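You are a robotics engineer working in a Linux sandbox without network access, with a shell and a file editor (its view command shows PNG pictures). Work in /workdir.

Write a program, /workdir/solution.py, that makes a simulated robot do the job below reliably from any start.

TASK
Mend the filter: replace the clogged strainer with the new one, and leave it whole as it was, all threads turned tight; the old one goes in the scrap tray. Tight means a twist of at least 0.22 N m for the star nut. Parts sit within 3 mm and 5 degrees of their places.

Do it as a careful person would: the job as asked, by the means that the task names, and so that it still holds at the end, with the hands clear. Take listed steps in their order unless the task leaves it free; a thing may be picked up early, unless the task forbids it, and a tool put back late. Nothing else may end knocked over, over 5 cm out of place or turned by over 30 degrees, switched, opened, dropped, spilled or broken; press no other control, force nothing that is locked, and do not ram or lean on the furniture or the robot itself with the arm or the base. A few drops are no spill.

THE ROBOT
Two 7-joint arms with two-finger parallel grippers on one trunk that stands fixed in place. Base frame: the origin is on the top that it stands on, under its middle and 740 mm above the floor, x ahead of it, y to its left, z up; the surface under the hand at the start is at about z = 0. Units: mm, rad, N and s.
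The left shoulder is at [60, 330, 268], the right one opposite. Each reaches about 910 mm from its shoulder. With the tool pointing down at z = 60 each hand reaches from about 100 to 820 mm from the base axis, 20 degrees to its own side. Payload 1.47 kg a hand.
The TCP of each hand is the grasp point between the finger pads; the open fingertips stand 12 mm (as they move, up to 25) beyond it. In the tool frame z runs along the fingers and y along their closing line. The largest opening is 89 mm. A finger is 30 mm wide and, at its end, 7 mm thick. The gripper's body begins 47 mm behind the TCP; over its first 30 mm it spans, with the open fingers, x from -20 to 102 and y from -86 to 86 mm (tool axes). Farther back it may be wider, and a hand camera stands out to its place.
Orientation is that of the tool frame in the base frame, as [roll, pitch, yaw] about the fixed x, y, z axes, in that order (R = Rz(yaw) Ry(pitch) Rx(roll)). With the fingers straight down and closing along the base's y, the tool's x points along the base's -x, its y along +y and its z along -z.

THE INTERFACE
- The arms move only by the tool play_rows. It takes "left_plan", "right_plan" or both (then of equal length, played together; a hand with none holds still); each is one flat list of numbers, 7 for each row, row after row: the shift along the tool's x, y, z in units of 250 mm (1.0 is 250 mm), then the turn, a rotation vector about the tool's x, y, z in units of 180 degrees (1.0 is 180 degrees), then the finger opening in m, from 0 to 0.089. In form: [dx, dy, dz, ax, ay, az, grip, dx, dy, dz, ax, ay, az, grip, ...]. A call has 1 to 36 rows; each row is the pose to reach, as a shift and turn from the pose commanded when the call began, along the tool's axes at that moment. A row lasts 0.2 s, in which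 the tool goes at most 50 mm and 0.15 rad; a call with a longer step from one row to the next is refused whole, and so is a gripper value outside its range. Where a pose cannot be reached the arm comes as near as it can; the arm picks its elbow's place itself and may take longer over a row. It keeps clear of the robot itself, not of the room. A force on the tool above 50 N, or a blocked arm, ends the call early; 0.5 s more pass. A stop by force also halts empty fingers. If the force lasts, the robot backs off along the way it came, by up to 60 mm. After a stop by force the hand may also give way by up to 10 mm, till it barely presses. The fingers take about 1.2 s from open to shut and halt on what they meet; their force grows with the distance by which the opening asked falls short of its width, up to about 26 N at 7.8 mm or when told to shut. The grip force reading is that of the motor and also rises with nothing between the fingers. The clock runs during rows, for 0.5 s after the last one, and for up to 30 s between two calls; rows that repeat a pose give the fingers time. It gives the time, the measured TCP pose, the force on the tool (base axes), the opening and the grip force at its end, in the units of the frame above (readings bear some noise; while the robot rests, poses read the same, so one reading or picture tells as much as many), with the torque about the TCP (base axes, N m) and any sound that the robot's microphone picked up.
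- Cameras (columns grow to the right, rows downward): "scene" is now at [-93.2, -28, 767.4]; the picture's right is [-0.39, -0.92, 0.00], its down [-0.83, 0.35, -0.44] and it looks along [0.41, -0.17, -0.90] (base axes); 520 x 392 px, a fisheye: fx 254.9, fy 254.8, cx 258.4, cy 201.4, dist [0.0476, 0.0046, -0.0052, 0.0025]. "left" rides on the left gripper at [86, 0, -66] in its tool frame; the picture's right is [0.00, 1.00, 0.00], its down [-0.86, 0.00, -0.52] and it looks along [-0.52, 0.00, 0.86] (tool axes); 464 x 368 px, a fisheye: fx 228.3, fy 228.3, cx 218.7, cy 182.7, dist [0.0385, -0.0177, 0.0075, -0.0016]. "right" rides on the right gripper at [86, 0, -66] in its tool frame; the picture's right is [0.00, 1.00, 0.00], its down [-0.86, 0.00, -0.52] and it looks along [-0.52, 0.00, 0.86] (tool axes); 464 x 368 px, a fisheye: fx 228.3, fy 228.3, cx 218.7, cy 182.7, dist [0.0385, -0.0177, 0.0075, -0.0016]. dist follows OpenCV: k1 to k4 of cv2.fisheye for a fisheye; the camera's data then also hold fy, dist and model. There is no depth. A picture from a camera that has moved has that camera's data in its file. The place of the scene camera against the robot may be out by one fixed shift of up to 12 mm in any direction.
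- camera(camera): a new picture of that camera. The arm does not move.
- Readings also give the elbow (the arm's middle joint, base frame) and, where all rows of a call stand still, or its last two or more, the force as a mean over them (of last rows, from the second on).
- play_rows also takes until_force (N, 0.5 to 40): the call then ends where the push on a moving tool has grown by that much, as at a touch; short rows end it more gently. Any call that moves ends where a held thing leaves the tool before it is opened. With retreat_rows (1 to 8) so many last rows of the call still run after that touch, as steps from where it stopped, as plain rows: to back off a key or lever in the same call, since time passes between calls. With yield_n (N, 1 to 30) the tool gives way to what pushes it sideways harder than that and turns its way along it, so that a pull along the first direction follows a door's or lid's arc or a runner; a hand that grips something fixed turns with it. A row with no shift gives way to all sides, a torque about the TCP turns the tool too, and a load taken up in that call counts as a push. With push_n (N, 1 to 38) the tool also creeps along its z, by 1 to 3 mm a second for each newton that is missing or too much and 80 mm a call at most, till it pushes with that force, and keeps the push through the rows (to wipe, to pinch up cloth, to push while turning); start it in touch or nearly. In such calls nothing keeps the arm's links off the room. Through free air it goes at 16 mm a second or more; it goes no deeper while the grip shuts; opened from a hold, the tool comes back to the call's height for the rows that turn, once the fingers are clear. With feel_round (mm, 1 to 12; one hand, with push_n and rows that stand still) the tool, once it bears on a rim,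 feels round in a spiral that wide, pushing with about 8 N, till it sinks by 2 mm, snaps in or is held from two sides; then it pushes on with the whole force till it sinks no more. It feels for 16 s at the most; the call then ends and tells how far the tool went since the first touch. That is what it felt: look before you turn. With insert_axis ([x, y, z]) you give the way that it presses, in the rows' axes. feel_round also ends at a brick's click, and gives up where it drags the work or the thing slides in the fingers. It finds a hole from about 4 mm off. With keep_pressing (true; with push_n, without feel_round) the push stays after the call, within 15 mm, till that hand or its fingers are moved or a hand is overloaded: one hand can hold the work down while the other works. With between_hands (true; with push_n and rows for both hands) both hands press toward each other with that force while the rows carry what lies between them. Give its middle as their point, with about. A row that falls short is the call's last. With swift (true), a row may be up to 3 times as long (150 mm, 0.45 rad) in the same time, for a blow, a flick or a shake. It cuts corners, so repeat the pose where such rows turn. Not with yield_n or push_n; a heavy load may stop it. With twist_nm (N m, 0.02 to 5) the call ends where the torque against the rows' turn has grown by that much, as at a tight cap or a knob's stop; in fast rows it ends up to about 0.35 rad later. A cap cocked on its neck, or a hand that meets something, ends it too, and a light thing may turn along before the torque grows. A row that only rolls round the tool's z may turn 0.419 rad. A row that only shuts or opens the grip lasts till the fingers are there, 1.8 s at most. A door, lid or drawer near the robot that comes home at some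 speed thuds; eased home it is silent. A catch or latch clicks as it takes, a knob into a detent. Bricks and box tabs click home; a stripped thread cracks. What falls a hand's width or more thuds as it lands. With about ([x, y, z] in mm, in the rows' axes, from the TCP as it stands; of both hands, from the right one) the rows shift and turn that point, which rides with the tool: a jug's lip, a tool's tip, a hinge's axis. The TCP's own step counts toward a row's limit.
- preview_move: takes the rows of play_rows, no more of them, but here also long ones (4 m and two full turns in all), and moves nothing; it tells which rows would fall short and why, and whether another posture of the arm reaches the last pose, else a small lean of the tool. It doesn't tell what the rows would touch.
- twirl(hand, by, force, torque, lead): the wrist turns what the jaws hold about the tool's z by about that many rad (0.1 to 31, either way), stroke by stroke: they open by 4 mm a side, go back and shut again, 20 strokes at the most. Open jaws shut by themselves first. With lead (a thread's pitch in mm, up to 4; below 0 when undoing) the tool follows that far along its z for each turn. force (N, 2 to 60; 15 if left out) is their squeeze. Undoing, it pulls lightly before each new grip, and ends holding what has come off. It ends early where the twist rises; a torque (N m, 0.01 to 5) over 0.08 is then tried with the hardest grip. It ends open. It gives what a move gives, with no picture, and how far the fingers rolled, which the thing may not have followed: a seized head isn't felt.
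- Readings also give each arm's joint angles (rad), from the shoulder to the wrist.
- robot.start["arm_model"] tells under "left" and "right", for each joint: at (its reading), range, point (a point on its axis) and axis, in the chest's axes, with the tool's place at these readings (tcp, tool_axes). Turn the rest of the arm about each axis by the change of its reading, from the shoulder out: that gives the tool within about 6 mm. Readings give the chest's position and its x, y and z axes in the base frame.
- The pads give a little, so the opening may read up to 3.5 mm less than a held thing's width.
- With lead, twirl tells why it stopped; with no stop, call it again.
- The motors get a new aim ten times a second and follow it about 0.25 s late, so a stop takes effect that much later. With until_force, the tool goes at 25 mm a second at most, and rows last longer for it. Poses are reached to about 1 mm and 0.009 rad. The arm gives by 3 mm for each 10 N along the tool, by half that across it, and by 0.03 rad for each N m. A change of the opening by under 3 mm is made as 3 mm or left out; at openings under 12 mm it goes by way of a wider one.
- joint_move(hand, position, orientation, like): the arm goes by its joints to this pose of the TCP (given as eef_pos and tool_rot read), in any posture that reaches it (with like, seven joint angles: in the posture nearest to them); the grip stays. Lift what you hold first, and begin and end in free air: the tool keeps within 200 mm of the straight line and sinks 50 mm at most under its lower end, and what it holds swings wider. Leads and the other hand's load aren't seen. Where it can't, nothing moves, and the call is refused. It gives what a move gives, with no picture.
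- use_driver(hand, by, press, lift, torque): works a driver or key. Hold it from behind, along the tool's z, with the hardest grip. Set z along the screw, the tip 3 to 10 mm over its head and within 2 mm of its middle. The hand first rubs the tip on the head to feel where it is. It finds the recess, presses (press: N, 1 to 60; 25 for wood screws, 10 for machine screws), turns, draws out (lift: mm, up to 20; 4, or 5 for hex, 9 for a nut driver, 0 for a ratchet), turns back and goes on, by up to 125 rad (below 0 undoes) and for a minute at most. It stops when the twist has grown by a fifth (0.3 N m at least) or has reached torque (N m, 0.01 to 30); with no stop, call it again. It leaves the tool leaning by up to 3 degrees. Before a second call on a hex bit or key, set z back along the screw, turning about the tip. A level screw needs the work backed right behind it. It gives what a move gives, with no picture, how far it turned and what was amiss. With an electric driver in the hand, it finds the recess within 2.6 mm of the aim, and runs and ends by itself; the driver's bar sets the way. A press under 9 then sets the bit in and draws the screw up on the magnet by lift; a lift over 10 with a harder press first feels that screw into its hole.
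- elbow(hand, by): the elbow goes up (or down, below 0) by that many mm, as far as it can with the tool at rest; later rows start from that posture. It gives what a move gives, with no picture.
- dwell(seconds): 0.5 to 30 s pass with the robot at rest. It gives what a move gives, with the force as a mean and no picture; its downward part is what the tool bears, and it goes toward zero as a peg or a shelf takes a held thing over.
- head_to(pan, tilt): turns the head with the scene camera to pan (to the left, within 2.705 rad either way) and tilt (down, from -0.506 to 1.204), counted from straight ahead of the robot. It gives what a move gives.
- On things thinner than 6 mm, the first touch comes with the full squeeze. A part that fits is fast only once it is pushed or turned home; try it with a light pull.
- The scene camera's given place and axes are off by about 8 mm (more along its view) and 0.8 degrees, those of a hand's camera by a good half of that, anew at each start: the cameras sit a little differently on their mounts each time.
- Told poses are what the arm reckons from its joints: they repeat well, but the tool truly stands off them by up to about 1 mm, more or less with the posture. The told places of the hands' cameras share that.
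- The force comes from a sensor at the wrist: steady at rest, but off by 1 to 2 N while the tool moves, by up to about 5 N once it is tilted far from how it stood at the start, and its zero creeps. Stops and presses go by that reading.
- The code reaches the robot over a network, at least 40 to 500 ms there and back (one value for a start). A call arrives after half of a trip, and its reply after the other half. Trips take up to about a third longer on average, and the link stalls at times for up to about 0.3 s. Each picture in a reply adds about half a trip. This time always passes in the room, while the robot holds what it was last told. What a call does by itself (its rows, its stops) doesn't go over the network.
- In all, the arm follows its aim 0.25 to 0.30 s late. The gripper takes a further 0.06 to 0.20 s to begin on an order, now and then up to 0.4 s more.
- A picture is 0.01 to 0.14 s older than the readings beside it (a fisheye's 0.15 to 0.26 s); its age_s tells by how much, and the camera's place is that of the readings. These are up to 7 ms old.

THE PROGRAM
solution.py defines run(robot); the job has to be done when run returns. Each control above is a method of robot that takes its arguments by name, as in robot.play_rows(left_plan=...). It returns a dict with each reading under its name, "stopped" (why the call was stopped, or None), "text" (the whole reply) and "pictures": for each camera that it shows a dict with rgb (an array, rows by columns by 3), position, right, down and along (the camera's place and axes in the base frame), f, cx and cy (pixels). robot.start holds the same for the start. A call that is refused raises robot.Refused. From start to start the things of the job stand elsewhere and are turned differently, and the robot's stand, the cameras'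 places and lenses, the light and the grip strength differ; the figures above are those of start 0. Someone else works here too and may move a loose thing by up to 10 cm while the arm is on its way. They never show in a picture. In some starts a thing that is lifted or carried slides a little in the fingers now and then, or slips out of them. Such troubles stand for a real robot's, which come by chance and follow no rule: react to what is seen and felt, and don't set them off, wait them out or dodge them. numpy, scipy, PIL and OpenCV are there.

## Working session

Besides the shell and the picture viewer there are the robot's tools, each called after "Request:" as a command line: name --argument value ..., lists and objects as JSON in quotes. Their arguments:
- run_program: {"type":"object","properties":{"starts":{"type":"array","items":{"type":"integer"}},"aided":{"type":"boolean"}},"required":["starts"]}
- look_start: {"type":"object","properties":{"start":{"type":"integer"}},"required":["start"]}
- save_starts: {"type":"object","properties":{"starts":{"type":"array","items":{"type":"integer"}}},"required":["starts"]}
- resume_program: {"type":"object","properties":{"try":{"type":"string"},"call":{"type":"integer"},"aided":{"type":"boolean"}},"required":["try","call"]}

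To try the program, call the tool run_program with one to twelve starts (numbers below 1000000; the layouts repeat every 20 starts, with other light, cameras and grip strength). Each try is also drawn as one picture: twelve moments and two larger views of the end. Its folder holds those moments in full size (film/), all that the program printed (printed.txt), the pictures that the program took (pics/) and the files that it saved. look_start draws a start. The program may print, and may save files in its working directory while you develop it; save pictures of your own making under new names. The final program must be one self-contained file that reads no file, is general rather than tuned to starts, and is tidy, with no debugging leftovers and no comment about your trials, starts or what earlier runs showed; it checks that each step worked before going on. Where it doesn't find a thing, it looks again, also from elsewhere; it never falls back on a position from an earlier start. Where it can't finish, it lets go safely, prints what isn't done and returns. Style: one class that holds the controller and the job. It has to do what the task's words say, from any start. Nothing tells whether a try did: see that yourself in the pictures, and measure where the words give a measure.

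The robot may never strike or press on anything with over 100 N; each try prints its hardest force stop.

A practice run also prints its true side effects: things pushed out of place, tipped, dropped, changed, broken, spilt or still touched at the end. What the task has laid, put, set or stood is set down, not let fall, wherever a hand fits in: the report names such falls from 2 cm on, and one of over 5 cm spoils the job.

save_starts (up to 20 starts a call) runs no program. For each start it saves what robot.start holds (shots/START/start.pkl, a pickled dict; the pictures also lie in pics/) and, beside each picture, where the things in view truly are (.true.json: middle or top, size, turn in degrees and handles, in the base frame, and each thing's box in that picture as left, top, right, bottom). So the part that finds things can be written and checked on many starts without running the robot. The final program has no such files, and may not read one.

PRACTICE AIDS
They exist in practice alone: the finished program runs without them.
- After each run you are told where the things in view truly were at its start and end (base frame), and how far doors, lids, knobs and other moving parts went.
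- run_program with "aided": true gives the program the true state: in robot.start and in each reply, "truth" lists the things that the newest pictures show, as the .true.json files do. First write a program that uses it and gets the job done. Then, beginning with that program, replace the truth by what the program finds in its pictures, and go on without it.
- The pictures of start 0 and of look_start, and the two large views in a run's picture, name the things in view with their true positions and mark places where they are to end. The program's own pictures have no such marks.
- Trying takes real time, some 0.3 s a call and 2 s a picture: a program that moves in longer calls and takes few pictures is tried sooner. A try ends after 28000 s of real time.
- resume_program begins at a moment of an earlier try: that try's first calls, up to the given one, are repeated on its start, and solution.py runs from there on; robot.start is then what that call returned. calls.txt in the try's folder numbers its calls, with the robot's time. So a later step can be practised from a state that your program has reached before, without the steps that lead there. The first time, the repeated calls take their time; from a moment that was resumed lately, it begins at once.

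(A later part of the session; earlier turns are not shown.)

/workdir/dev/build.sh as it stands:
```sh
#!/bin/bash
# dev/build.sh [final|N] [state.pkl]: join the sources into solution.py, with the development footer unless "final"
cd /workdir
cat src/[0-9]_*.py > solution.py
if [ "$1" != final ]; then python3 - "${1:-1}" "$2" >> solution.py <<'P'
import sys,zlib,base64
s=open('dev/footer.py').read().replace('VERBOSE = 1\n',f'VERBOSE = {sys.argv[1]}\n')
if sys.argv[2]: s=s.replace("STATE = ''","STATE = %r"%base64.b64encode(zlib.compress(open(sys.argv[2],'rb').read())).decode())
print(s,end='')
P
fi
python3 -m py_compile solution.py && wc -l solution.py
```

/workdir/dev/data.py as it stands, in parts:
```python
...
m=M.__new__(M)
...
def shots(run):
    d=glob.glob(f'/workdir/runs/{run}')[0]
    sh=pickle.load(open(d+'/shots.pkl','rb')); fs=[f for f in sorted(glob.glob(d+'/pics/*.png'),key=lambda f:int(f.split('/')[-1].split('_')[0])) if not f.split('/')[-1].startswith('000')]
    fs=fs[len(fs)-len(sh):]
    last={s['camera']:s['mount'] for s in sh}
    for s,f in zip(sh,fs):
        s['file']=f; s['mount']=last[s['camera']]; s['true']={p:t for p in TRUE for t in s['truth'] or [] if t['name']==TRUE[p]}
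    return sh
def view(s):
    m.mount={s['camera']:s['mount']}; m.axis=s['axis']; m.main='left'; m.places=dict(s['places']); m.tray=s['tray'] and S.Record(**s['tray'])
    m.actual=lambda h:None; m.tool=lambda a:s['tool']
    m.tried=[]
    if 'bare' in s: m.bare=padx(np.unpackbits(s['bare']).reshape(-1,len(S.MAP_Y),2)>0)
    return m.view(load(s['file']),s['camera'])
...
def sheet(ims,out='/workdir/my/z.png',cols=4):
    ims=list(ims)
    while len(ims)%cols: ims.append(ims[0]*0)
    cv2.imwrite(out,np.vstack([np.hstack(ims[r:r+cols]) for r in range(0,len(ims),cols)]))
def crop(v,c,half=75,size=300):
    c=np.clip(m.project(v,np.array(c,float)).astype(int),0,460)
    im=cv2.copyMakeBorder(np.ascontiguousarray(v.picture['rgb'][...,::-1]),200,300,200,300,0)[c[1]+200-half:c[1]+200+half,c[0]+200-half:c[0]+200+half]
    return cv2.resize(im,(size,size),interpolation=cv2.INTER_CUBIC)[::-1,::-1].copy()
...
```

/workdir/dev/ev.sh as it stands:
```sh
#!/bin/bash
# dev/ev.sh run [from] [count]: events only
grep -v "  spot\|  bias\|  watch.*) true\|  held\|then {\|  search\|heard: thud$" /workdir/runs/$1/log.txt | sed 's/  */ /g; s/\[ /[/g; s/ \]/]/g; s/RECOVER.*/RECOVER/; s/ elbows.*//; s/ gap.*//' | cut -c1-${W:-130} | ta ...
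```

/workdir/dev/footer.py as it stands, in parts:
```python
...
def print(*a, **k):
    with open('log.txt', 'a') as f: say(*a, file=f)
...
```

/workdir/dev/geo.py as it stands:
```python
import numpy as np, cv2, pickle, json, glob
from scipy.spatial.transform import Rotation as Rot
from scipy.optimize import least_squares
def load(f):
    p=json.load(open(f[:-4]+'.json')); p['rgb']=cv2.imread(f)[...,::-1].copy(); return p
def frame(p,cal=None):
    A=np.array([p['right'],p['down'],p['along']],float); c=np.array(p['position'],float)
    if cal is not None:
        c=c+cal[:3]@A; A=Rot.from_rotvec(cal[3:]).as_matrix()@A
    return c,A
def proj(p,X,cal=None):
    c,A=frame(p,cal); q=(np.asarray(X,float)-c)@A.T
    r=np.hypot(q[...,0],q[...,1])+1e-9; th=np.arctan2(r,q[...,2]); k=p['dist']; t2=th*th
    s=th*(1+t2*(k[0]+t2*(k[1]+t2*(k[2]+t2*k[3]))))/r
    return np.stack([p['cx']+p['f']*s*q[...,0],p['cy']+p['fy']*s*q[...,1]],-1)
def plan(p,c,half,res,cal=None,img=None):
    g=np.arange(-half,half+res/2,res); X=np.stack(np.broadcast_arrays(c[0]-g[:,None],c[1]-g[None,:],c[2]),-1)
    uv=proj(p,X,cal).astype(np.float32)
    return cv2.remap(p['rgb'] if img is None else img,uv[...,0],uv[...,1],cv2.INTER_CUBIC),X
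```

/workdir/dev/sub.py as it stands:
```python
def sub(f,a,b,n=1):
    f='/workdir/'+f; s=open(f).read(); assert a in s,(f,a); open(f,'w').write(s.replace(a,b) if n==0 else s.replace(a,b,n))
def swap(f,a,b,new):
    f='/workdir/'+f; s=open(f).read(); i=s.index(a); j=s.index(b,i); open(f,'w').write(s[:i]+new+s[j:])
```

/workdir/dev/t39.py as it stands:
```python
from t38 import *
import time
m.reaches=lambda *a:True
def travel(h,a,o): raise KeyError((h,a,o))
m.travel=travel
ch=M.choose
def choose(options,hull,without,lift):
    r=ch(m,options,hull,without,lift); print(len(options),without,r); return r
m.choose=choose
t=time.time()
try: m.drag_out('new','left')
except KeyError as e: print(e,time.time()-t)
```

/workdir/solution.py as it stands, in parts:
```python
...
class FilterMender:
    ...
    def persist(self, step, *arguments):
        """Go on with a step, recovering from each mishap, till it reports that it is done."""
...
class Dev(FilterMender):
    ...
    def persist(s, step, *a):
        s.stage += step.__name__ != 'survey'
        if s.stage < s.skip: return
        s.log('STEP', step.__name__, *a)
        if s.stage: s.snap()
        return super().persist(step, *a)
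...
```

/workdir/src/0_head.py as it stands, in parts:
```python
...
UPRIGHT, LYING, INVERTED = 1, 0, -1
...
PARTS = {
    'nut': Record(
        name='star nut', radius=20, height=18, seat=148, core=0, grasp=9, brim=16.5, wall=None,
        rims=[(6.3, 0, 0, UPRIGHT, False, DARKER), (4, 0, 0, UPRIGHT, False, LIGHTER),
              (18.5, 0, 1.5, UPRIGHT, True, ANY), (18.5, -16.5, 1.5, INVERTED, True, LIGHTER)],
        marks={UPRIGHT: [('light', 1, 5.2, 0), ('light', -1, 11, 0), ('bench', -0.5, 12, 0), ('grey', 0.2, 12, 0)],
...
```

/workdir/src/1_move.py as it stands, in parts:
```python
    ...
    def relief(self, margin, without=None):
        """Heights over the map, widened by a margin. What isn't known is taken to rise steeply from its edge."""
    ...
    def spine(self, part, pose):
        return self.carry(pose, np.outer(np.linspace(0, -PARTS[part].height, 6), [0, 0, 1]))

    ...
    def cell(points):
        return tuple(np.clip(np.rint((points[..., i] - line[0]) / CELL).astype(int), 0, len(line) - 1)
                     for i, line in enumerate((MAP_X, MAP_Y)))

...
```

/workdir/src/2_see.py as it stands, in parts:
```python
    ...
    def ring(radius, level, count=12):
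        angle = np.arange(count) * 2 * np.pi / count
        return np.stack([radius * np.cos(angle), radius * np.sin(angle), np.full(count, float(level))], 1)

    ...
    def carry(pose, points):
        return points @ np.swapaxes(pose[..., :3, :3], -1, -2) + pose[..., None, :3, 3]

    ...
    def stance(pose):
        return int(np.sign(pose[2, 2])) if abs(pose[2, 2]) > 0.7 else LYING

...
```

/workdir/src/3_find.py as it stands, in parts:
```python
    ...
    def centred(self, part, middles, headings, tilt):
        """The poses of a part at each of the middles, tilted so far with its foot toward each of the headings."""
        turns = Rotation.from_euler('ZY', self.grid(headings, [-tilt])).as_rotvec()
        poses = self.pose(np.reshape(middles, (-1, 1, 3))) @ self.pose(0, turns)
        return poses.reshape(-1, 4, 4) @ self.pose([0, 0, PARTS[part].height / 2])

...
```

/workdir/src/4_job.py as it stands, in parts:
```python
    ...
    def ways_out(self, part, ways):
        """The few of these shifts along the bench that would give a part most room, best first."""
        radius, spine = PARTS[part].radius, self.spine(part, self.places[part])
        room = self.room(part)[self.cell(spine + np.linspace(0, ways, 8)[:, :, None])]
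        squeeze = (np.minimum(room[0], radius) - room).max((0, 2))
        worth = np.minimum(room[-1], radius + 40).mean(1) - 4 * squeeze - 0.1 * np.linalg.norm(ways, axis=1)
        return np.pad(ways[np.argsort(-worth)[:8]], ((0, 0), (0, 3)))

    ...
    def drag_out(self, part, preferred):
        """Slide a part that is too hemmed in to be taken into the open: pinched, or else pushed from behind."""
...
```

```bash
cd /workdir && W=150 dev/ev.sh 042_start139 1 120 | uniq | grep -v "choose None" | head -50
```

```text
#0 t=0 STEP transfer new filter
#13 t=345 FOUND new [392.3 79. 18.9] 90.2 0.58 0.96 true None
#13 t=345 DRAG new None None
#15 t=356 choose right [398.81 -2.98 41.82 -1.32 0. 0.3]
#23 t=378 dragged None None
#33 t=399 FOUND new [363.8 184.5 18.8] 89.8 0.66 1.0 true None
#33 t=399 DRAG new None None
#34 t=399 choose left [342.43 198.04 46.3 1.8 0. -0.6]
#41 t=418 dragged None None
#54 t=446 FOUND new [368.5 185.9 18.9] 90.2 0.7 1.0 true None
#54 t=446 DRAG new None None
#55 t=446 choose left [354.67 170.14 49. 1.8 -0.27 -0.6]
 #58 LOW ELBOW left [-189.0, 178.9, 327.8] [347.6, 171.5, 59.2]
 #61 t=466.1 stopped: stopped in row 1 (left hand): the held thing left the tool; the commanded pose is now the measured one | 
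#63 t=470 dragged None None
 #64 LOW ELBOW left [-204.9, 199.1, 304.9] [344.5, 172.2, 239.4]
#72 t=490 FOUND new [381.1 188.9 18.7] 89.7 0.68 1.0 true None
#72 t=490 DRAG new None None
Trying again: no hand can get at the new strainer.
#72 t=490 RECOVER
#83 t=514 FOUND new [381.4 188.8 18.8] 89.8 0.68 1.0 true None
#92 t=529 FOUND dome [361.8 -110.5 45.1] 0.1 0.82 1.0 true None
#100 t=543 FOUND nut [161.8 9.7 9.] 0.0 0.9 0.52 true None
#100 t=543 DRAG new None None
Trying again: no hand can get at the new strainer.
#100 t=543 RECOVER
#113 t=574 FOUND new [381.5 188.9 18.6] 89.6 0.66 1.0 true None
#122 t=592 FOUND dome [362.1 -110.7 45.] 0.0 0.81 0.93 true None
#130 t=605 FOUND nut [161.9 9.5 9.] 0.0 0.92 0.5 true None
#130 t=605 DRAG new None None
Trying again: no hand can get at the new strainer.
#130 t=605 RECOVER
#142 t=636 FOUND new [381.7 189. 18.7] 89.7 0.67 1.0 true None
#151 t=652 FOUND dome [362. -110.6 45.1] 0.0 0.86 1.0 true None
#159 t=664 FOUND nut [162. 9.5 9.] 0.0 0.9 0.5 true None
#159 t=664 DRAG new None None
Trying again: no hand can get at the new strainer.
#159 t=664 RECOVER
#171 t=693 FOUND new [381.5 188.8 18.7] 89.7 0.66 1.0 true None
#180 t=707 FOUND dome [361.7 -110.4 45.1] 0.0 0.86 1.0 true None
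#188 t=721 FOUND nut [161.9 9.5 9.] 0.0 0.9 0.5 true None
#188 t=721 DRAG new None None
Trying again: no hand can get at the new strainer.
#188 t=721 RECOVER
```

```bash
cd /workdir/dev && cat > t41.py <<'E'
from data import *
sh=shots('042_start139')
ims=[]
for s in sh:
    if s['n'] in (33,54,72) or (s.get('part')=='new' and 23<s['n']<33): ims.append(cv2.resize(crop(view(s),(364,184,19),110,500),(500,500)))
st=pickle.load(open('/workdir/my/s139.pkl','rb'))
s=[x for x in sh if x['n']==33][0]; view(s); m.fixtures=st['fixtures']; del m.tool
m.places['new']=[x for x in sh if x['n']>33][0]['places'].get('new',m.centred('new',[[363.8,184.5,18.8]],[1.8],np.pi/2)[0])
H=m.relief(0,'new')
im=cv2.applyColorMap(H.clip(0,255).astype(np.uint8),cv2.COLORMAP_JET)
for p in m.spine('new',m.places['new']): im[m.cell(p)]=255
ims.append(cv2.resize(im[50:150,110:210][::-1,::-1],None,fx=5,fy=5,interpolation=cv2.INTER_NEAREST))
sheet(ims,cols=3)
around = np.vstack([m.ring(length, 0, 24) for length in (35, 70, 105)])
print(m.ways_out('new',around)[:,:2])
E
python3 t41.py; sed -n '/^23[6-9] \|^24[0-6] \|^25[7-9] \|^26[0-7] /p' ../runs/042_start139/calls.txt | tr '\n' ';'
```

```text
[[ -60.62   35.  ]
 [ -90.93   52.5 ]
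 [ -74.25   74.25]
 [ -67.61   18.12]
 [-101.42   27.18]
 [ -49.5    49.5 ]
 [ -35.      0.  ]
 [ -33.81    9.06]]
236 398.9 s camera;237 403.7 s preview_move;238 406.6 s play_rows;239 410.9 s play_rows;240 412.8 s play_rows;241 414.4 s play_rows;242 415.7 s play_rows;243 417.1 s play_rows;244 418.4 s play_rows;245 427.0 s play_rows;246 427.2 s preview_move;257 446.0 s camera;258 451.8 s preview_move;259 454.5 s play_rows;260 456.8 s play_rows;261 461.0 s play_rows;262 462.9 s play_rows;263 464.5 s play_rows;264 466.1 s play_rows;265 468.8 s play_rows;266 470.0 s play_rows;267 478.2 s play_rows;
```

View /workdir/my/z.png

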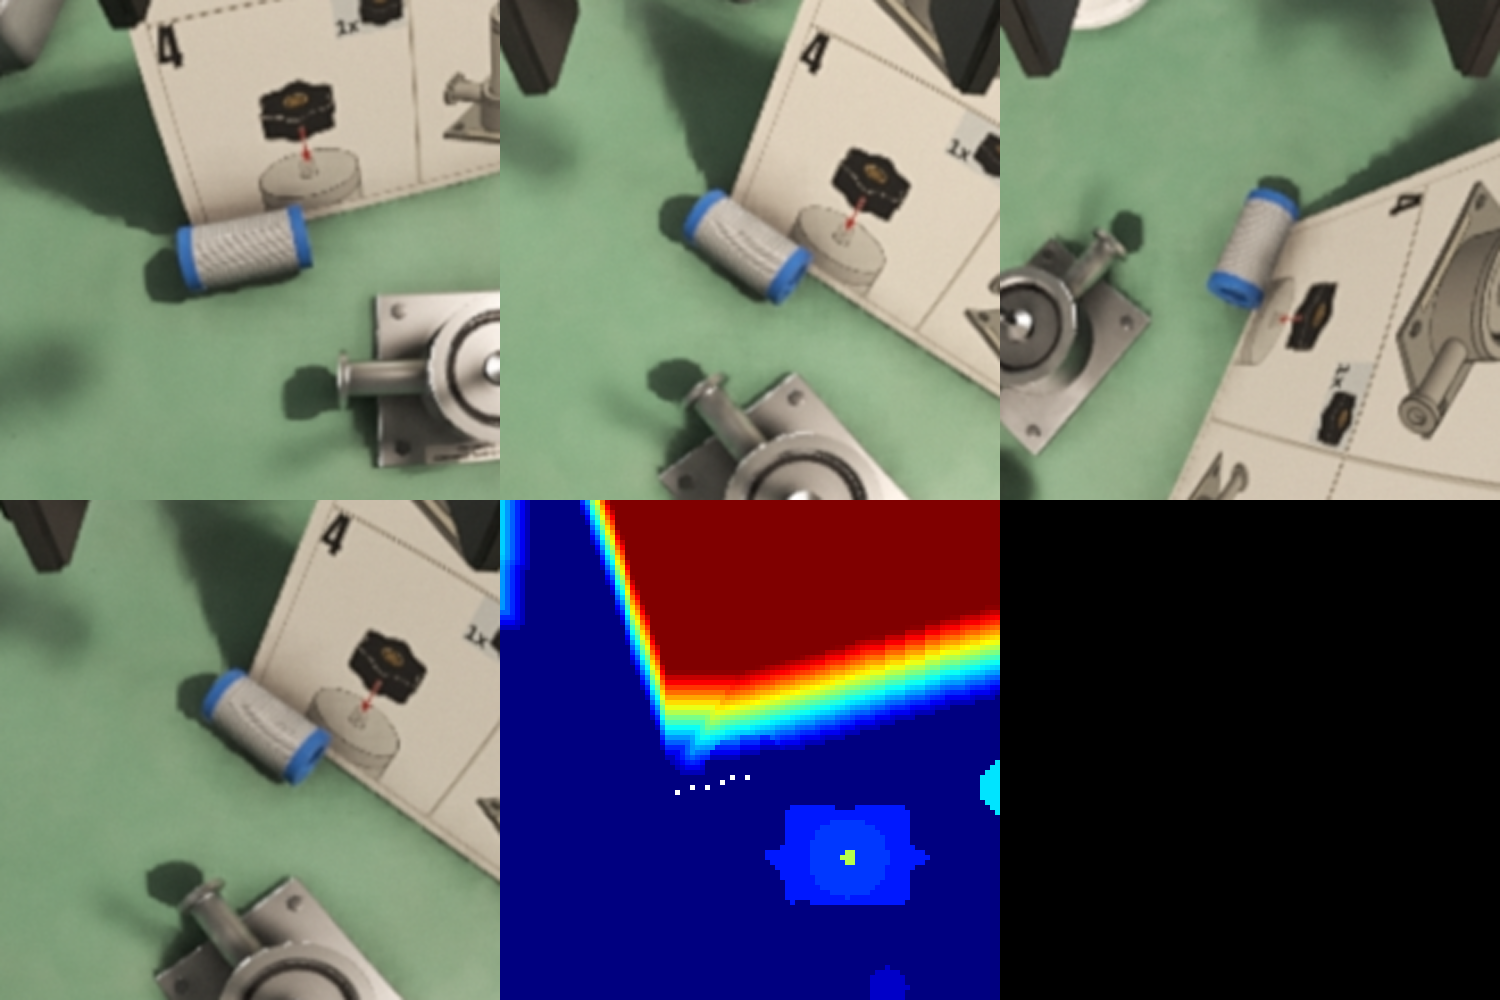

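```bash
cd /workdir && grep -A2 "DRAG" runs/0[23]*/log.txt | grep -v "choose None" | sed 's/  */ /g; s/ elbows.*//' | cut -c1-170 | head -40; grep -h "dragged" runs/0[23]*/log.txt | head; sed -n '/def drag_out/,/def take_hold/p' src/4_job.py
```

```text
runs/031_start31/log.txt:#263 t=1262 DRAG dome (360 -2 28 t90 y-15) (534 102 133 t0 y-107)
runs/031_start31/log.txt-#264 t=1262 choose left [343.54 -57.36 59.72 1.3 0.55 0. ]
runs/031_start31/log.txt- #270 t=1280.6 stopped: stopped in row 2 (left hand): the held thing left the tool; the commanded pose is now the measured one | 
--
runs/031_start31/log.txt:#356 t=1453 DRAG dome (366 5 27 t90 y-25) (534 102 133 t0 y-107)
runs/031_start31/log.txt-#357 t=1453 choose left [344.87 -37.78 62.18 1.14 0.27 0. ]
runs/031_start31/log.txt- #362 t=1469.7 stopped: stopped in row 3 (left hand): the force on the too | 
--
runs/031_start31/log.txt:#415 t=1572 DRAG dome (370 4 28 t90 y-22) (534 102 133 t0 y-107)
runs/031_start31/log.txt- preview left hand would fall short: row 5 (row 5: the arm would meet the robot's body; short by 9.0 mm and 0.017 rad; another posture of t
runs/031_start31/log.txt-#419 t=1580 choose right [349.94 -49.3 60.42 -5.08 0.55 0. ]
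--
runs/031_start31/log.txt:#458 t=1660 DRAG dome (376 16 27 t90 y-23) (534 102 133 t0 y-107)
runs/031_start31/log.txt- preview left hand would fall short: row 2 (row 2: the arm would meet the robot's body; short by 109.0 mm and 0.297 rad; another posture of
runs/031_start31/log.txt- preview left hand would fall short: row 6 (row 6: the arm would meet the robot's body; short by 15.0 mm and 0.227 rad; another posture of 
--
runs/031_start31/log.txt:#498 t=1739 DRAG dome (383 31 27 t90 y-25) (534 102 133 t0 y-107)
--
runs/031_start31/log.txt:#517 t=1770 DRAG dome (383 31 27 t90 y-25) (534 102 133 t0 y-107)
--
runs/031_start31/log.txt:#540 t=1810 DRAG dome (383 31 27 t90 y-25) (534 102 133 t0 y-107)
--
runs/031_start31/log.txt:#559 t=1845 DRAG dome (383 31 27 t90 y-25) (534 102 133 t0 y-107)
--
runs/031_start31/log.txt:#586 t=1897 DRAG dome (383 31 27 t90 y-25) (534 102 133 t0 y-107)
--
runs/031_start31/log.txt:#613 t=1948 DRAG dome (383 31 27 t90 y-25) (534 102 133 t0 y-107)
--
runs/031_start31/log.txt:#636 t=1989 DRAG dome (383 31 27 t90 y-25) (534 102 133 t0 y-107)
--
runs/031_start31/log.txt:#663 t=2040 DRAG dome (383 31 27 t90 y-25) (534 102 133 t0 y-107)
--
runs/031_start31/log.txt:#690 t=2089 DRAG dome (383 31 27 t90 y-25) (534 102 133 t0 y-107)
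--
runs/032_start31/log.txt:#0 t=0 DRAG dome (360 -2 28 t90 y-15) (534 102 133 t0 y-107)
runs/032_start31/log.txt-#1 t=0 choose left [349.79 -35.13 58.29 1.3 0.55 0. ]
runs/032_start31/log.txt-#2 t=745 play [349.79 -35.13 177.91 1.3 0.55 0. ] {} -> [351.4 -35.2 177.8 1.3 0.55 -0. ] F [-0.1 0.6 0.1] gap 60.0 0.1 
--
runs/033_start107/log.txt:#172 t=287 DRAG dome None None
runs/033_start107/log.txt-#173 t=287 choose left [337.46 6.92 57.21 1.74 0. -0.6 ]
#9 t=760   dragged (357 -36 28 t90 y-15) (534 102 133 t0 y-107)
#180 t=310   dragged None None
    def drag_out(self, part, preferred):
        """Slide a part that is too hemmed in to be taken into the open: pinched, or else pushed from behind."""
        pinches, heights = self.grasps(part, preferred, True), self.relief(0, part)
        around = np.vstack([self.ring(length, 0, 24) for length in (35, 70, 105)])
        square = self.carry(self.pose(0, [0, 0, np.arctan2(*self.places[part][1::-1, 2])]), self.ring(140, 0, 4))
        plans = [(2 * PARTS[part].radius + 4, way, pinches, part) for way in self.ways_out(part, around)]
        plans += [(14, way, self.shoves(part, way), None) for way in self.ways_out(part, square)]
        for opening, way, options, without in plans:
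            aims, hull = np.reshape([aim for _, _, aim in options], (-1, 6)), self.hull(preferred, opening)
            free = np.min([self.clearance(aims + share * way, hull, heights) for share in np.linspace(0, 1, 6)], 0) > 0
            hand, aim = self.choose([options[index] for index in np.flatnonzero(free)], hull, without, 80)
            if hand:
                break
        else:
            raise InterruptedError(f'no hand can get at the {PARTS[part].name}')
        self.tried.append(aim)
        self.travel(hand, aim + 80 * UP, opening)
        back = np.append(-12 * self.tool(aim)[:3, 2], [0, 0, 0])
        if self.move(hand, aim + back, 4, until_force=4):
            self.move(hand, aim, 2, until_force=3)
            self.set_grip(hand, 0)
            self.move(hand, self.aim[hand] + way, 4, until_force=8)
            self.set_grip(hand, opening + 4)
        self.move(hand, self.aim[hand] + back, 4)
        self.forget(part)
        self.last_seen[part] = self.actual(hand)[:2]

    def take_hold(self, hand, part):
```

```bash
cd /workdir && python3 - <<'E'
import sys; sys.path.insert(0,'dev')
from sub import *
swap('src/4_job.py','    def drag_out(','            aims, hull = np.reshape','''    def drag_out(self, part, preferred):
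        """Slide a part that is too hemmed in to be taken into the open. A lying one is rather shoved than pinched."""
        pose, heights, grasps = self.places[part], self.relief(0, part), self.grasps(part, preferred, True)
        around = np.vstack([self.ring(length, 0, 24) for length in (35, 70, 105)])
        square = np.vstack([self.ring(length, 0, 4) for length in (120, 200)])
        square = self.carry(self.pose(0, [0, 0, np.arctan2(pose[1, 2], pose[0, 2])]), square)
        pinches = [(2 * PARTS[part].radius + 4, way, grasps, part) for way in self.ways_out(part, around)]
        shoves = [(14, way, self.shoves(part, way), None) for way in self.ways_out(part, square)]
        for opening, way, options, without in shoves + pinches if self.stance(pose) == LYING else pinches + shoves:
''')
sub('src/4_job.py','np.linspace(0, 1, 6)], 0) > 0','np.linspace(0, 1, 8)], 0) > 0')
E
cd dev; python3 t39.py; cd ..; dev/build.sh 1 my/s139.pkl; awk 'length>120' src/*.py
```

```text
8 None ('right', array([399.31,  -3.05,  41.92,  -1.32,   0.  ,   0.3 ]))
('right', array([399.31,  -3.05, 121.92,  -1.32,   0.  ,   0.3 ]), 14) 5.376696348190308
1473 solution.py
```

Request:
resume_program --try "040_start139" --call 203

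```text
start 139: the program ran to its end; ended at 710 s after 189 calls; force stops 0; side effects: none; picture: runs/043_start139/film.png
truly, at the start (base frame, mm): strainer middle [291.0, 333.0, 36.0], turned -13.0 degrees; filter dome middle [290.0, 50.0, 85.0], turned -90.0 degrees; star nut middle [290.0, 50.0, 139.0], turned -90.0 degrees; clogged strainer middle [290.0, 50.0, 76.0], turned -90.0 degrees; scrap top [320.0, -310.0, 4.0], turned -90.0 degrees; leaflet middle [516.0, 39.0, 133.0], turned -75.0 degrees; scrap tray middle [320.0, -310.0, 18.0], turned -90.0 degrees
truly, at the end (base frame, mm):
```

```bash
cd /workdir && W=150 dev/ev.sh 043_start139 1 120 | uniq | grep -v "choose None" | head -50; grep " held " runs/043_start139/log.txt | sed 's/  */ /g; s/true None//' | cut -c1-170; ls runs/031_start31/*.pkl runs/033_start107/*.pkl; grep -n "STEP\|DRAG" runs/033_start107/log.txt | head; sed -n 1,8p runs/032_start31/log.txt | cut -c1-150
```

```text
#0 t=0 STEP transfer new filter
#13 t=346 FOUND new [392.3 79.1 19.1] 90.3 0.61 0.96 true None
#13 t=346 DRAG new None None
#15 t=358 choose right [398.45 -2.93 41.93 -1.32 0. 0.3]
#24 t=384 dragged None None
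#34 t=407 FOUND new [352.4 244.2 18.9] 90.0 0.71 1.0 true None
#35 t=407 choose left [348.22 271.91 30.91 4.86 0. 0.]
#49 t=433 hold new [-64.11 0.33 12.34] [-57.3 -0.11] mid [352.17 244.74 18.46] true None
#50 t=435 HAND OVER
 #56 LOW ELBOW right [83.1, -625.9, 283.9] [349.5, -88.6, 344.5]
#65 t=464 handed new [0.63 -0.23 -1.67] [0.1 0.19] mid [349.81 -87.76 310.57] true None
#67 t=470 choose right [291.78 49.88 219.33 0. -0. 0.]
#80 t=493 STEP transfer dome filter
#82 t=498 choose left [360.53 -110.56 81.92 0. 0. -0.]
#95 t=517 hold dome [0.38 -0.18 -7.5] [0.16 -0.12] mid [360.84 -111.05 45.1] true None
#97 t=518 choose left [289.96 49.38 231.5 0. -0. 0.]
#110 t=540 STEP transfer nut filter
#111 t=540 choose left [160.06 9.74 27.03 0. 0. -0.]
#125 t=558 hold nut [-0.11 -0.47 9.38] [0. -0.1] mid [161.31 9.52 9.12] true None
#127 t=560 choose left [289.33 49.15 176.38 1.57 -0. 0.]
#138 t=577 thread False False None
 #148 t=593.7 stopped: stopped in row 2 (left hand): it sank and bears again, or is held from two sides; the commanded pose is now the measured one | 
#150 t=598 thread True True None
#154 t=601 STEP tighten
 #176 t=690.1 stopped: stopped in row 4 (left hand): the torque grew by the amount asked; the commanded pose is now the measured one | 
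#183 t=699 wring 0.410 6 None None 27.2
The filter is mended.
#189 t=710 END {'nut': None, 'dome': None, 'new': None, 'old': None}
#53 t=439 held new [-64.18 0.6 14.57] [-57.24 -0.11] mid [350.38 61.14 331.47]  gap 36.4 27.7 F [-0.05 -0.3 0.02] [(0.58, 0.69), (0.58, 0.69)]
#71 t=476 held new [-3.29 -0.39 1.65] [-0.98 0.04] mid [294.85 48.8 187.16]  gap 36.8 27.9 F [0.23 0.17 0.06] [(0.51, 0.83), (0.72, 0.82)]
#76 t=489 held new [-3.23 -0.52 2.1 ] [-0.61 -0.26] mid [292.32 49.57 74.18]  gap 36.8 27.4 F [2.01 0.57 0.43] [(0.61, 0.69)]
#101 t=523 held dome [ 0.43 -0.63 -7.23] [-0.03 0.31] mid [289.63 48.46 200.33]  gap 56.0 27.3 F [-0.16 -0.09 -0.94] [(0.81, 0.75)]
#106 t=536 held dome [ 0.45 -0.27 -7.48] [-0.62 0.06] mid [289.95 49.96 84.88]  gap 56.0 27.6 F [ 0.08 -0.01 -0.13] [(0.79, 0.81)]
#131 t=566 held nut [-0.09 -0.43 10.99] [ 1.69 -0.26] mid [290.22 49.96 162.32]  gap 38.8 27.2 F [-0.15 -0.07 0.23] [(0.83, 0.68)]
#136 t=572 held nut [-0.07 -0.53 10.8 ] [ 1.61 -0.4 ] mid [289.8 48.83 148.6 ]  gap 38.8 27.4 F [ 0.07 -0.02 0.76] [(0.81, 0.7)]
#141 t=579 held nut [-0.07 -0.51 10.38] [ 1.85 -0.57] mid [289.7 49.22 164.22]  gap 38.8 26.5 F [0.1 0.04 0.11] [(0.82, 0.69)]
#147 t=587 held nut [-0.04 -0.76 10.75] [ 1.98 -0.7 ] mid [290.08 48.94 148.56]  gap 38.8 26.9 F [-0.34 0.15 0.78] [(0.84, 0.7)]
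 #148 t=593.7 stopped: stopped in row 2 (left hand): it sank and bears again, or is held from two sides; the commanded pose is now the measured one | 
runs/031_start31/shots.pkl
runs/031_start31/state_3.pkl
runs/033_start107/shots.pkl
runs/033_start107/state_127.pkl
runs/033_start107/state_234.pkl
runs/033_start107/state_266.pkl
runs/033_start107/state_344.pkl
runs/033_start107/state_393.pkl
runs/033_start107/state_426.pkl
runs/033_start107/state_69.pkl
runs/033_start107/wring_469.pkl
45:#172 t=287   DRAG dome None None
#0 t=0   DRAG dome (360 -2 28 t90 y-15) (534 102 133 t0 y-107)
#1 t=0   choose left [349.79 -35.13  58.29   1.3    0.55   0.  ] elbows [66.1, 365.0, 564.1] [-7.0, -604.0, 362.9]
#2 t=745    play [349.79 -35.13 177.91   1.3    0.55   0.  ] {} -> [351.4  -35.2  177.8    1.3    0.55  -0.  ] F [-0.1  0.6  0.1] gap 60.0 0.1 
#3 t=746    play [349.79 -35.13 138.29   1.3    0.55   0.  ] {} -> [351.   -35.3  138.8    1.29   0.55  -0.  ] F [ 0.1  0.3 -0.3] gap 60.0 0.1 
#4 t=751    play [348.1  -41.17  68.52   1.3    0.55   0.  ] {'until_force': 4} -> [348.5  -40.6   68.3    1.29   0.55  -0.  ] F [ 0.2  0.9 -0.4] gap 
#5 t=753    play [349.79 -35.13  58.29   1.3    0.55   0.  ] {'until_force': 3} -> [350.1  -34.9   59.     1.29   0.55  -0.  ] F [0.1 0.2 0.3] gap 60.
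#6 t=754    play [349.79 -35.13  58.29   1.3    0.55   0.  ] {} -> [350.4  -35.    59.     1.3    0.55  -0.  ] F [0.34 0.26 0.13] gap 54.0 27.1 
#7 t=757    play [349.79 -70.13  58.29   1.3    0.55   0.  ] {'until_force': 8} -> [350.3  -69.7   58.6    1.3    0.55  -0.  ] F [-0.1  0.8  0. ] gap 
```

View /workdir/runs/043_start139/film.png

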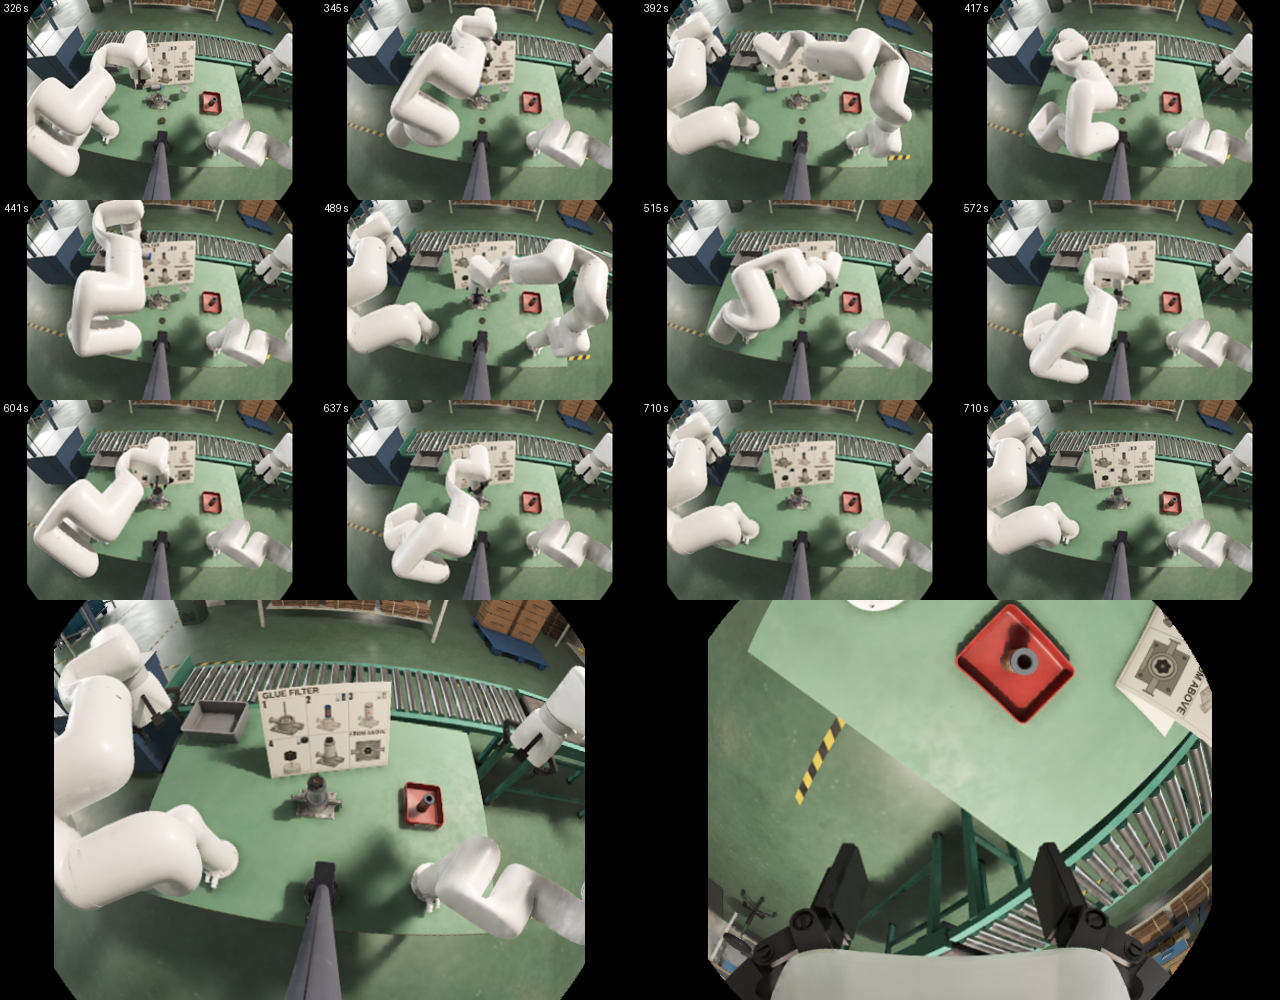

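```bash
cd /workdir && sed -n 28,52p runs/033_start107/log.txt | sed 's/  */ /g; s/true None//; s/ elbows.*//' | cut -c1-150; python3 - <<'E'
import pickle,numpy as np
s=pickle.load(open('runs/033_start107/state_127.pkl','rb'))
s['places'].pop('dome'); s['last_seen']['dome']=np.array([350.,10.]); s.setdefault('tried',[])
pickle.dump(s,open('my/s107.pkl','wb')); print(s.keys())
E
cat > dev/x9.py <<'E'


def trial(s):
    s.skip = 0; s.persist(s.transfer, 'dome', 'bench')
Dev.trial = trial
E
dev/build.sh 1 my/s107.pkl; cat dev/x9.py >> solution.py
```

```text
 #145 t=245.2 stopped: stopped in row 3 (left hand): the held thing left the tool; the commanded pose is now the measured one | 
Trying again: the dome slipped out of the fingers.
#145 t=245 RECOVER {'nut': None, 'dome': None, 'new': None, 'old': None}
#148 t=251 then {'nut': None, 'dome': None, 'new': None, 'old': None}
#148 t=251 search new 0.6
#152 t=254 spot new l [253. 353.8 235.1 0.5] [([253.0, 354.0, 36.0], 0, 0.69)] 
#156 t=260 spot new l [246.4 309.5 235. 1.4] [([254.0, 354.0, 36.0], 0, 0.8)] 
#156 t=260 FOUND new [253.3 353.9 35.9] 0.0 0.69 1.0 
#156 t=260 search dome 0.6
#160 t=267 spot dome l [266.7 88.1 234.9 0. ] [([357.0, 11.0, 28.0], 90, 0.75), ([357.0, 11.0, 28.0], 90, 0.75)] 
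#164 t=273 spot dome l [329.1 -24.5 234.9 0.9] [([361.0, 11.0, 28.0], 90, 0.65), ([361.0, 11.0, 28.0], 90, 0.65)] 
#164 t=273 FOUND dome [357.5 10.4 27.5] 89.6 0.72 0.59 
#164 t=273 search nut 0.6
#168 t=280 spot nut l [179. 29.5 234.9 -0. ] [([179.0, 29.0, 9.0], 0, 0.94), ([179.0, 29.0, 9.0], 0, 0.94)] 
#172 t=287 spot nut l [150.7 -6.2 234.8 0.9] [([179.0, 29.0, 9.0], 0, 0.94), ([179.0, 29.0, 9.0], 0, 0.94)] 
#172 t=287 FOUND nut [178.8 29. 9. ] 0.0 0.96 0.36 
#172 t=287 choose None None
#172 t=287 DRAG dome None None
#173 t=287 choose left [337.46 6.92 57.21 1.74 0. -0.6 ]
#180 t=310 dragged None None
#180 t=310 search dome 0.6
#185 t=317 spot dome l [261.2 5.9 235. 0. ] [([291.0, 11.0, 28.0], 90, 0.72), ([280.0, 9.0, 28.0], 90, 0.47)] 
#189 t=324 spot dome l [263.1 -24.8 235. 0.9] [([291.0, 10.0, 28.0], 90, 0.68), ([-42.0, 42.0, 28.0], 90, 0.46)] 
#189 t=324 FOUND dome [291.4 10.4 27.4] 89.4 0.7 0.63 
#190 t=324 choose left [290.88 13.35 39.37 4.89 0. 0. ]
dict_keys(['aim', 'grip', 'mount', 'bare', 'fixtures', 'axis', 'seats', 'places', 'last_seen', 'slipped', 'tray', 'main', 'held', 'turns', 'stage', 'searches', 'tried'])
1473 solution.py
```

Request:
resume_program --try "033_start107" --call 172

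```text
start 107: the program ran to its end; ended at 1338 s after 525 calls; force stops 0; side effects: wj scrap tipped; wj scrap was pushed out of place; wj scrap was dropped, not set down; picture: runs/044_start107/film.png
truly, at the start (base frame, mm): strainer middle [254.0, 355.0, 36.0], turned 79.0 degrees; filter dome middle [240.0, 200.0, 85.0], turned -90.0 degrees; star nut middle [240.0, 200.0, 139.0], turned -90.0 degrees; clogged strainer middle [240.0, 200.0, 76.0], turned -90.0 degrees; scrap top [270.0, -160.0, 4.0], turned -90.0 degrees; leaflet middle [448.0, 192.0, 133.0], turned -81.0 degrees; parts tub middle [550.0, 650.0, 35.0], turned -3.0 degrees
truly, at the end (base frame, mm): strainer middle [254.0, 355.0, 36.0], turned 79.0 degrees; filter dome middle [441.0, -128.0, 45.0], turned 15.0 degrees; star nut middle [167.0, 35.0, 9.0], turned 175.0 degrees; clogged strainer middle [240.0, 200.0, 76.0], turned -96.0 degrees; scrap top [725.0, -323.0, 16.0], turned 29.0 degrees; leaflet middle [448.0, 192.0, 133.0], turned -81.0 degrees; scrap tray middle [720.0, -324.0, 3.0], turned 29.0 degrees
```

```bash
cd /workdir && W=170 dev/ev.sh 044_start107 1 200 | uniq | grep -v "choose None" | head -50
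```

```text
#0 t=0 STEP transfer dome bench
#8 t=298 FOUND dome [360.8 10.5 27.9] 89.9 0.65 0.66 true None
#8 t=298 DRAG dome None None
#10 t=313 choose right [339.07 107.31 51.07 0.16 0.27 0.]
#18 t=338 dragged None None
#27 t=356 FOUND dome [385.1 -158.5 27.3] 89.3 0.76 0.81 true None
#29 t=364 choose left [380.7 -152.93 41.8 4.88 0.27 0.3]
Trying again: the fingers met something on the way down to the dome.
#37 t=383 RECOVER
 #44 LOW ELBOW left [55.9, 627.9, 269.0] [252.7, 353.8, 257.0]
#52 t=414 FOUND new [253.2 354. 35.9] 0.0 0.72 1.0 true None
#61 t=432 FOUND dome [385.3 -158.8 27.2] 89.2 0.71 0.67 true None
#69 t=446 FOUND nut [179.3 29. 9.] 0.0 0.9 0.44 true None
#70 t=446 choose right [380.88 -153.25 41.8 -1.41 0.27 0.3]
Trying again: the fingers met something on the way down to the dome.
#77 t=461 RECOVER
#90 t=484 FOUND new [253.3 354.1 35.9] 0.0 0.71 1.0 true None
#99 t=499 FOUND dome [385.3 -158.9 27.4] 89.4 0.7 0.58 true None
#107 t=515 FOUND nut [179.3 29. 9.] 0.0 0.92 0.45 true None
#109 t=525 choose left [381.34 -156.49 39.1 4.87 0. 0.3]
Trying again: the fingers met something on the way down to the dome.
#117 t=542 RECOVER
#131 t=572 FOUND new [253.4 353.9 36.] 0.0 0.73 1.0 true None
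#140 t=590 FOUND dome [385.1 -158.8 27.3] 89.3 0.7 0.68 true None
#148 t=606 FOUND nut [179.4 29.1 9.] 0.0 0.93 0.45 true None
#151 t=617 choose left [391.1 -195.32 39.75 1.73 0. 0.]
Trying again: the fingers met something on the way down to the dome.
#159 t=633 RECOVER
#171 t=658 FOUND new [253.5 354.1 35.9] 0.0 0.71 1.0 true None
#180 t=675 FOUND dome [385.1 -158.7 27.3] 89.3 0.67 0.66 true None
#188 t=691 FOUND nut [179.2 29.2 9.] 0.0 0.96 0.45 true None
#190 t=700 choose left [380.77 -153.15 41.8 4.87 0.27 0.3]
Trying again: the fingers met something on the way down to the dome.
#198 t=718 RECOVER
#212 t=747 FOUND new [253.3 354. 36.] 0.0 0.73 1.0 true None
#221 t=763 FOUND dome [385.2 -158.5 27.5] 89.5 0.77 0.66 true None
#229 t=779 FOUND nut [179.4 29.1 9.] 0.0 0.92 0.45 true None
#230 t=779 choose right [380.8 -152.97 41.8 -1.4 0.27 0.3]
#243 t=806 hold dome [-46.94 -1.8 29.04] [-55.46 -3.42] mid [389.78 -158.8 27.61] true None
#244 t=808 HAND OVER
Trying again: the other hand missed the dome.
#259 t=840 RECOVER
#262 t=846 HAND OVER
Trying again: the other hand missed the dome.
#278 t=876 RECOVER
#281 t=882 HAND OVER
Trying again: the other hand missed the dome.
#297 t=911 RECOVER
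#300 t=917 HAND OVER
Trying again: the other hand missed the dome.
```

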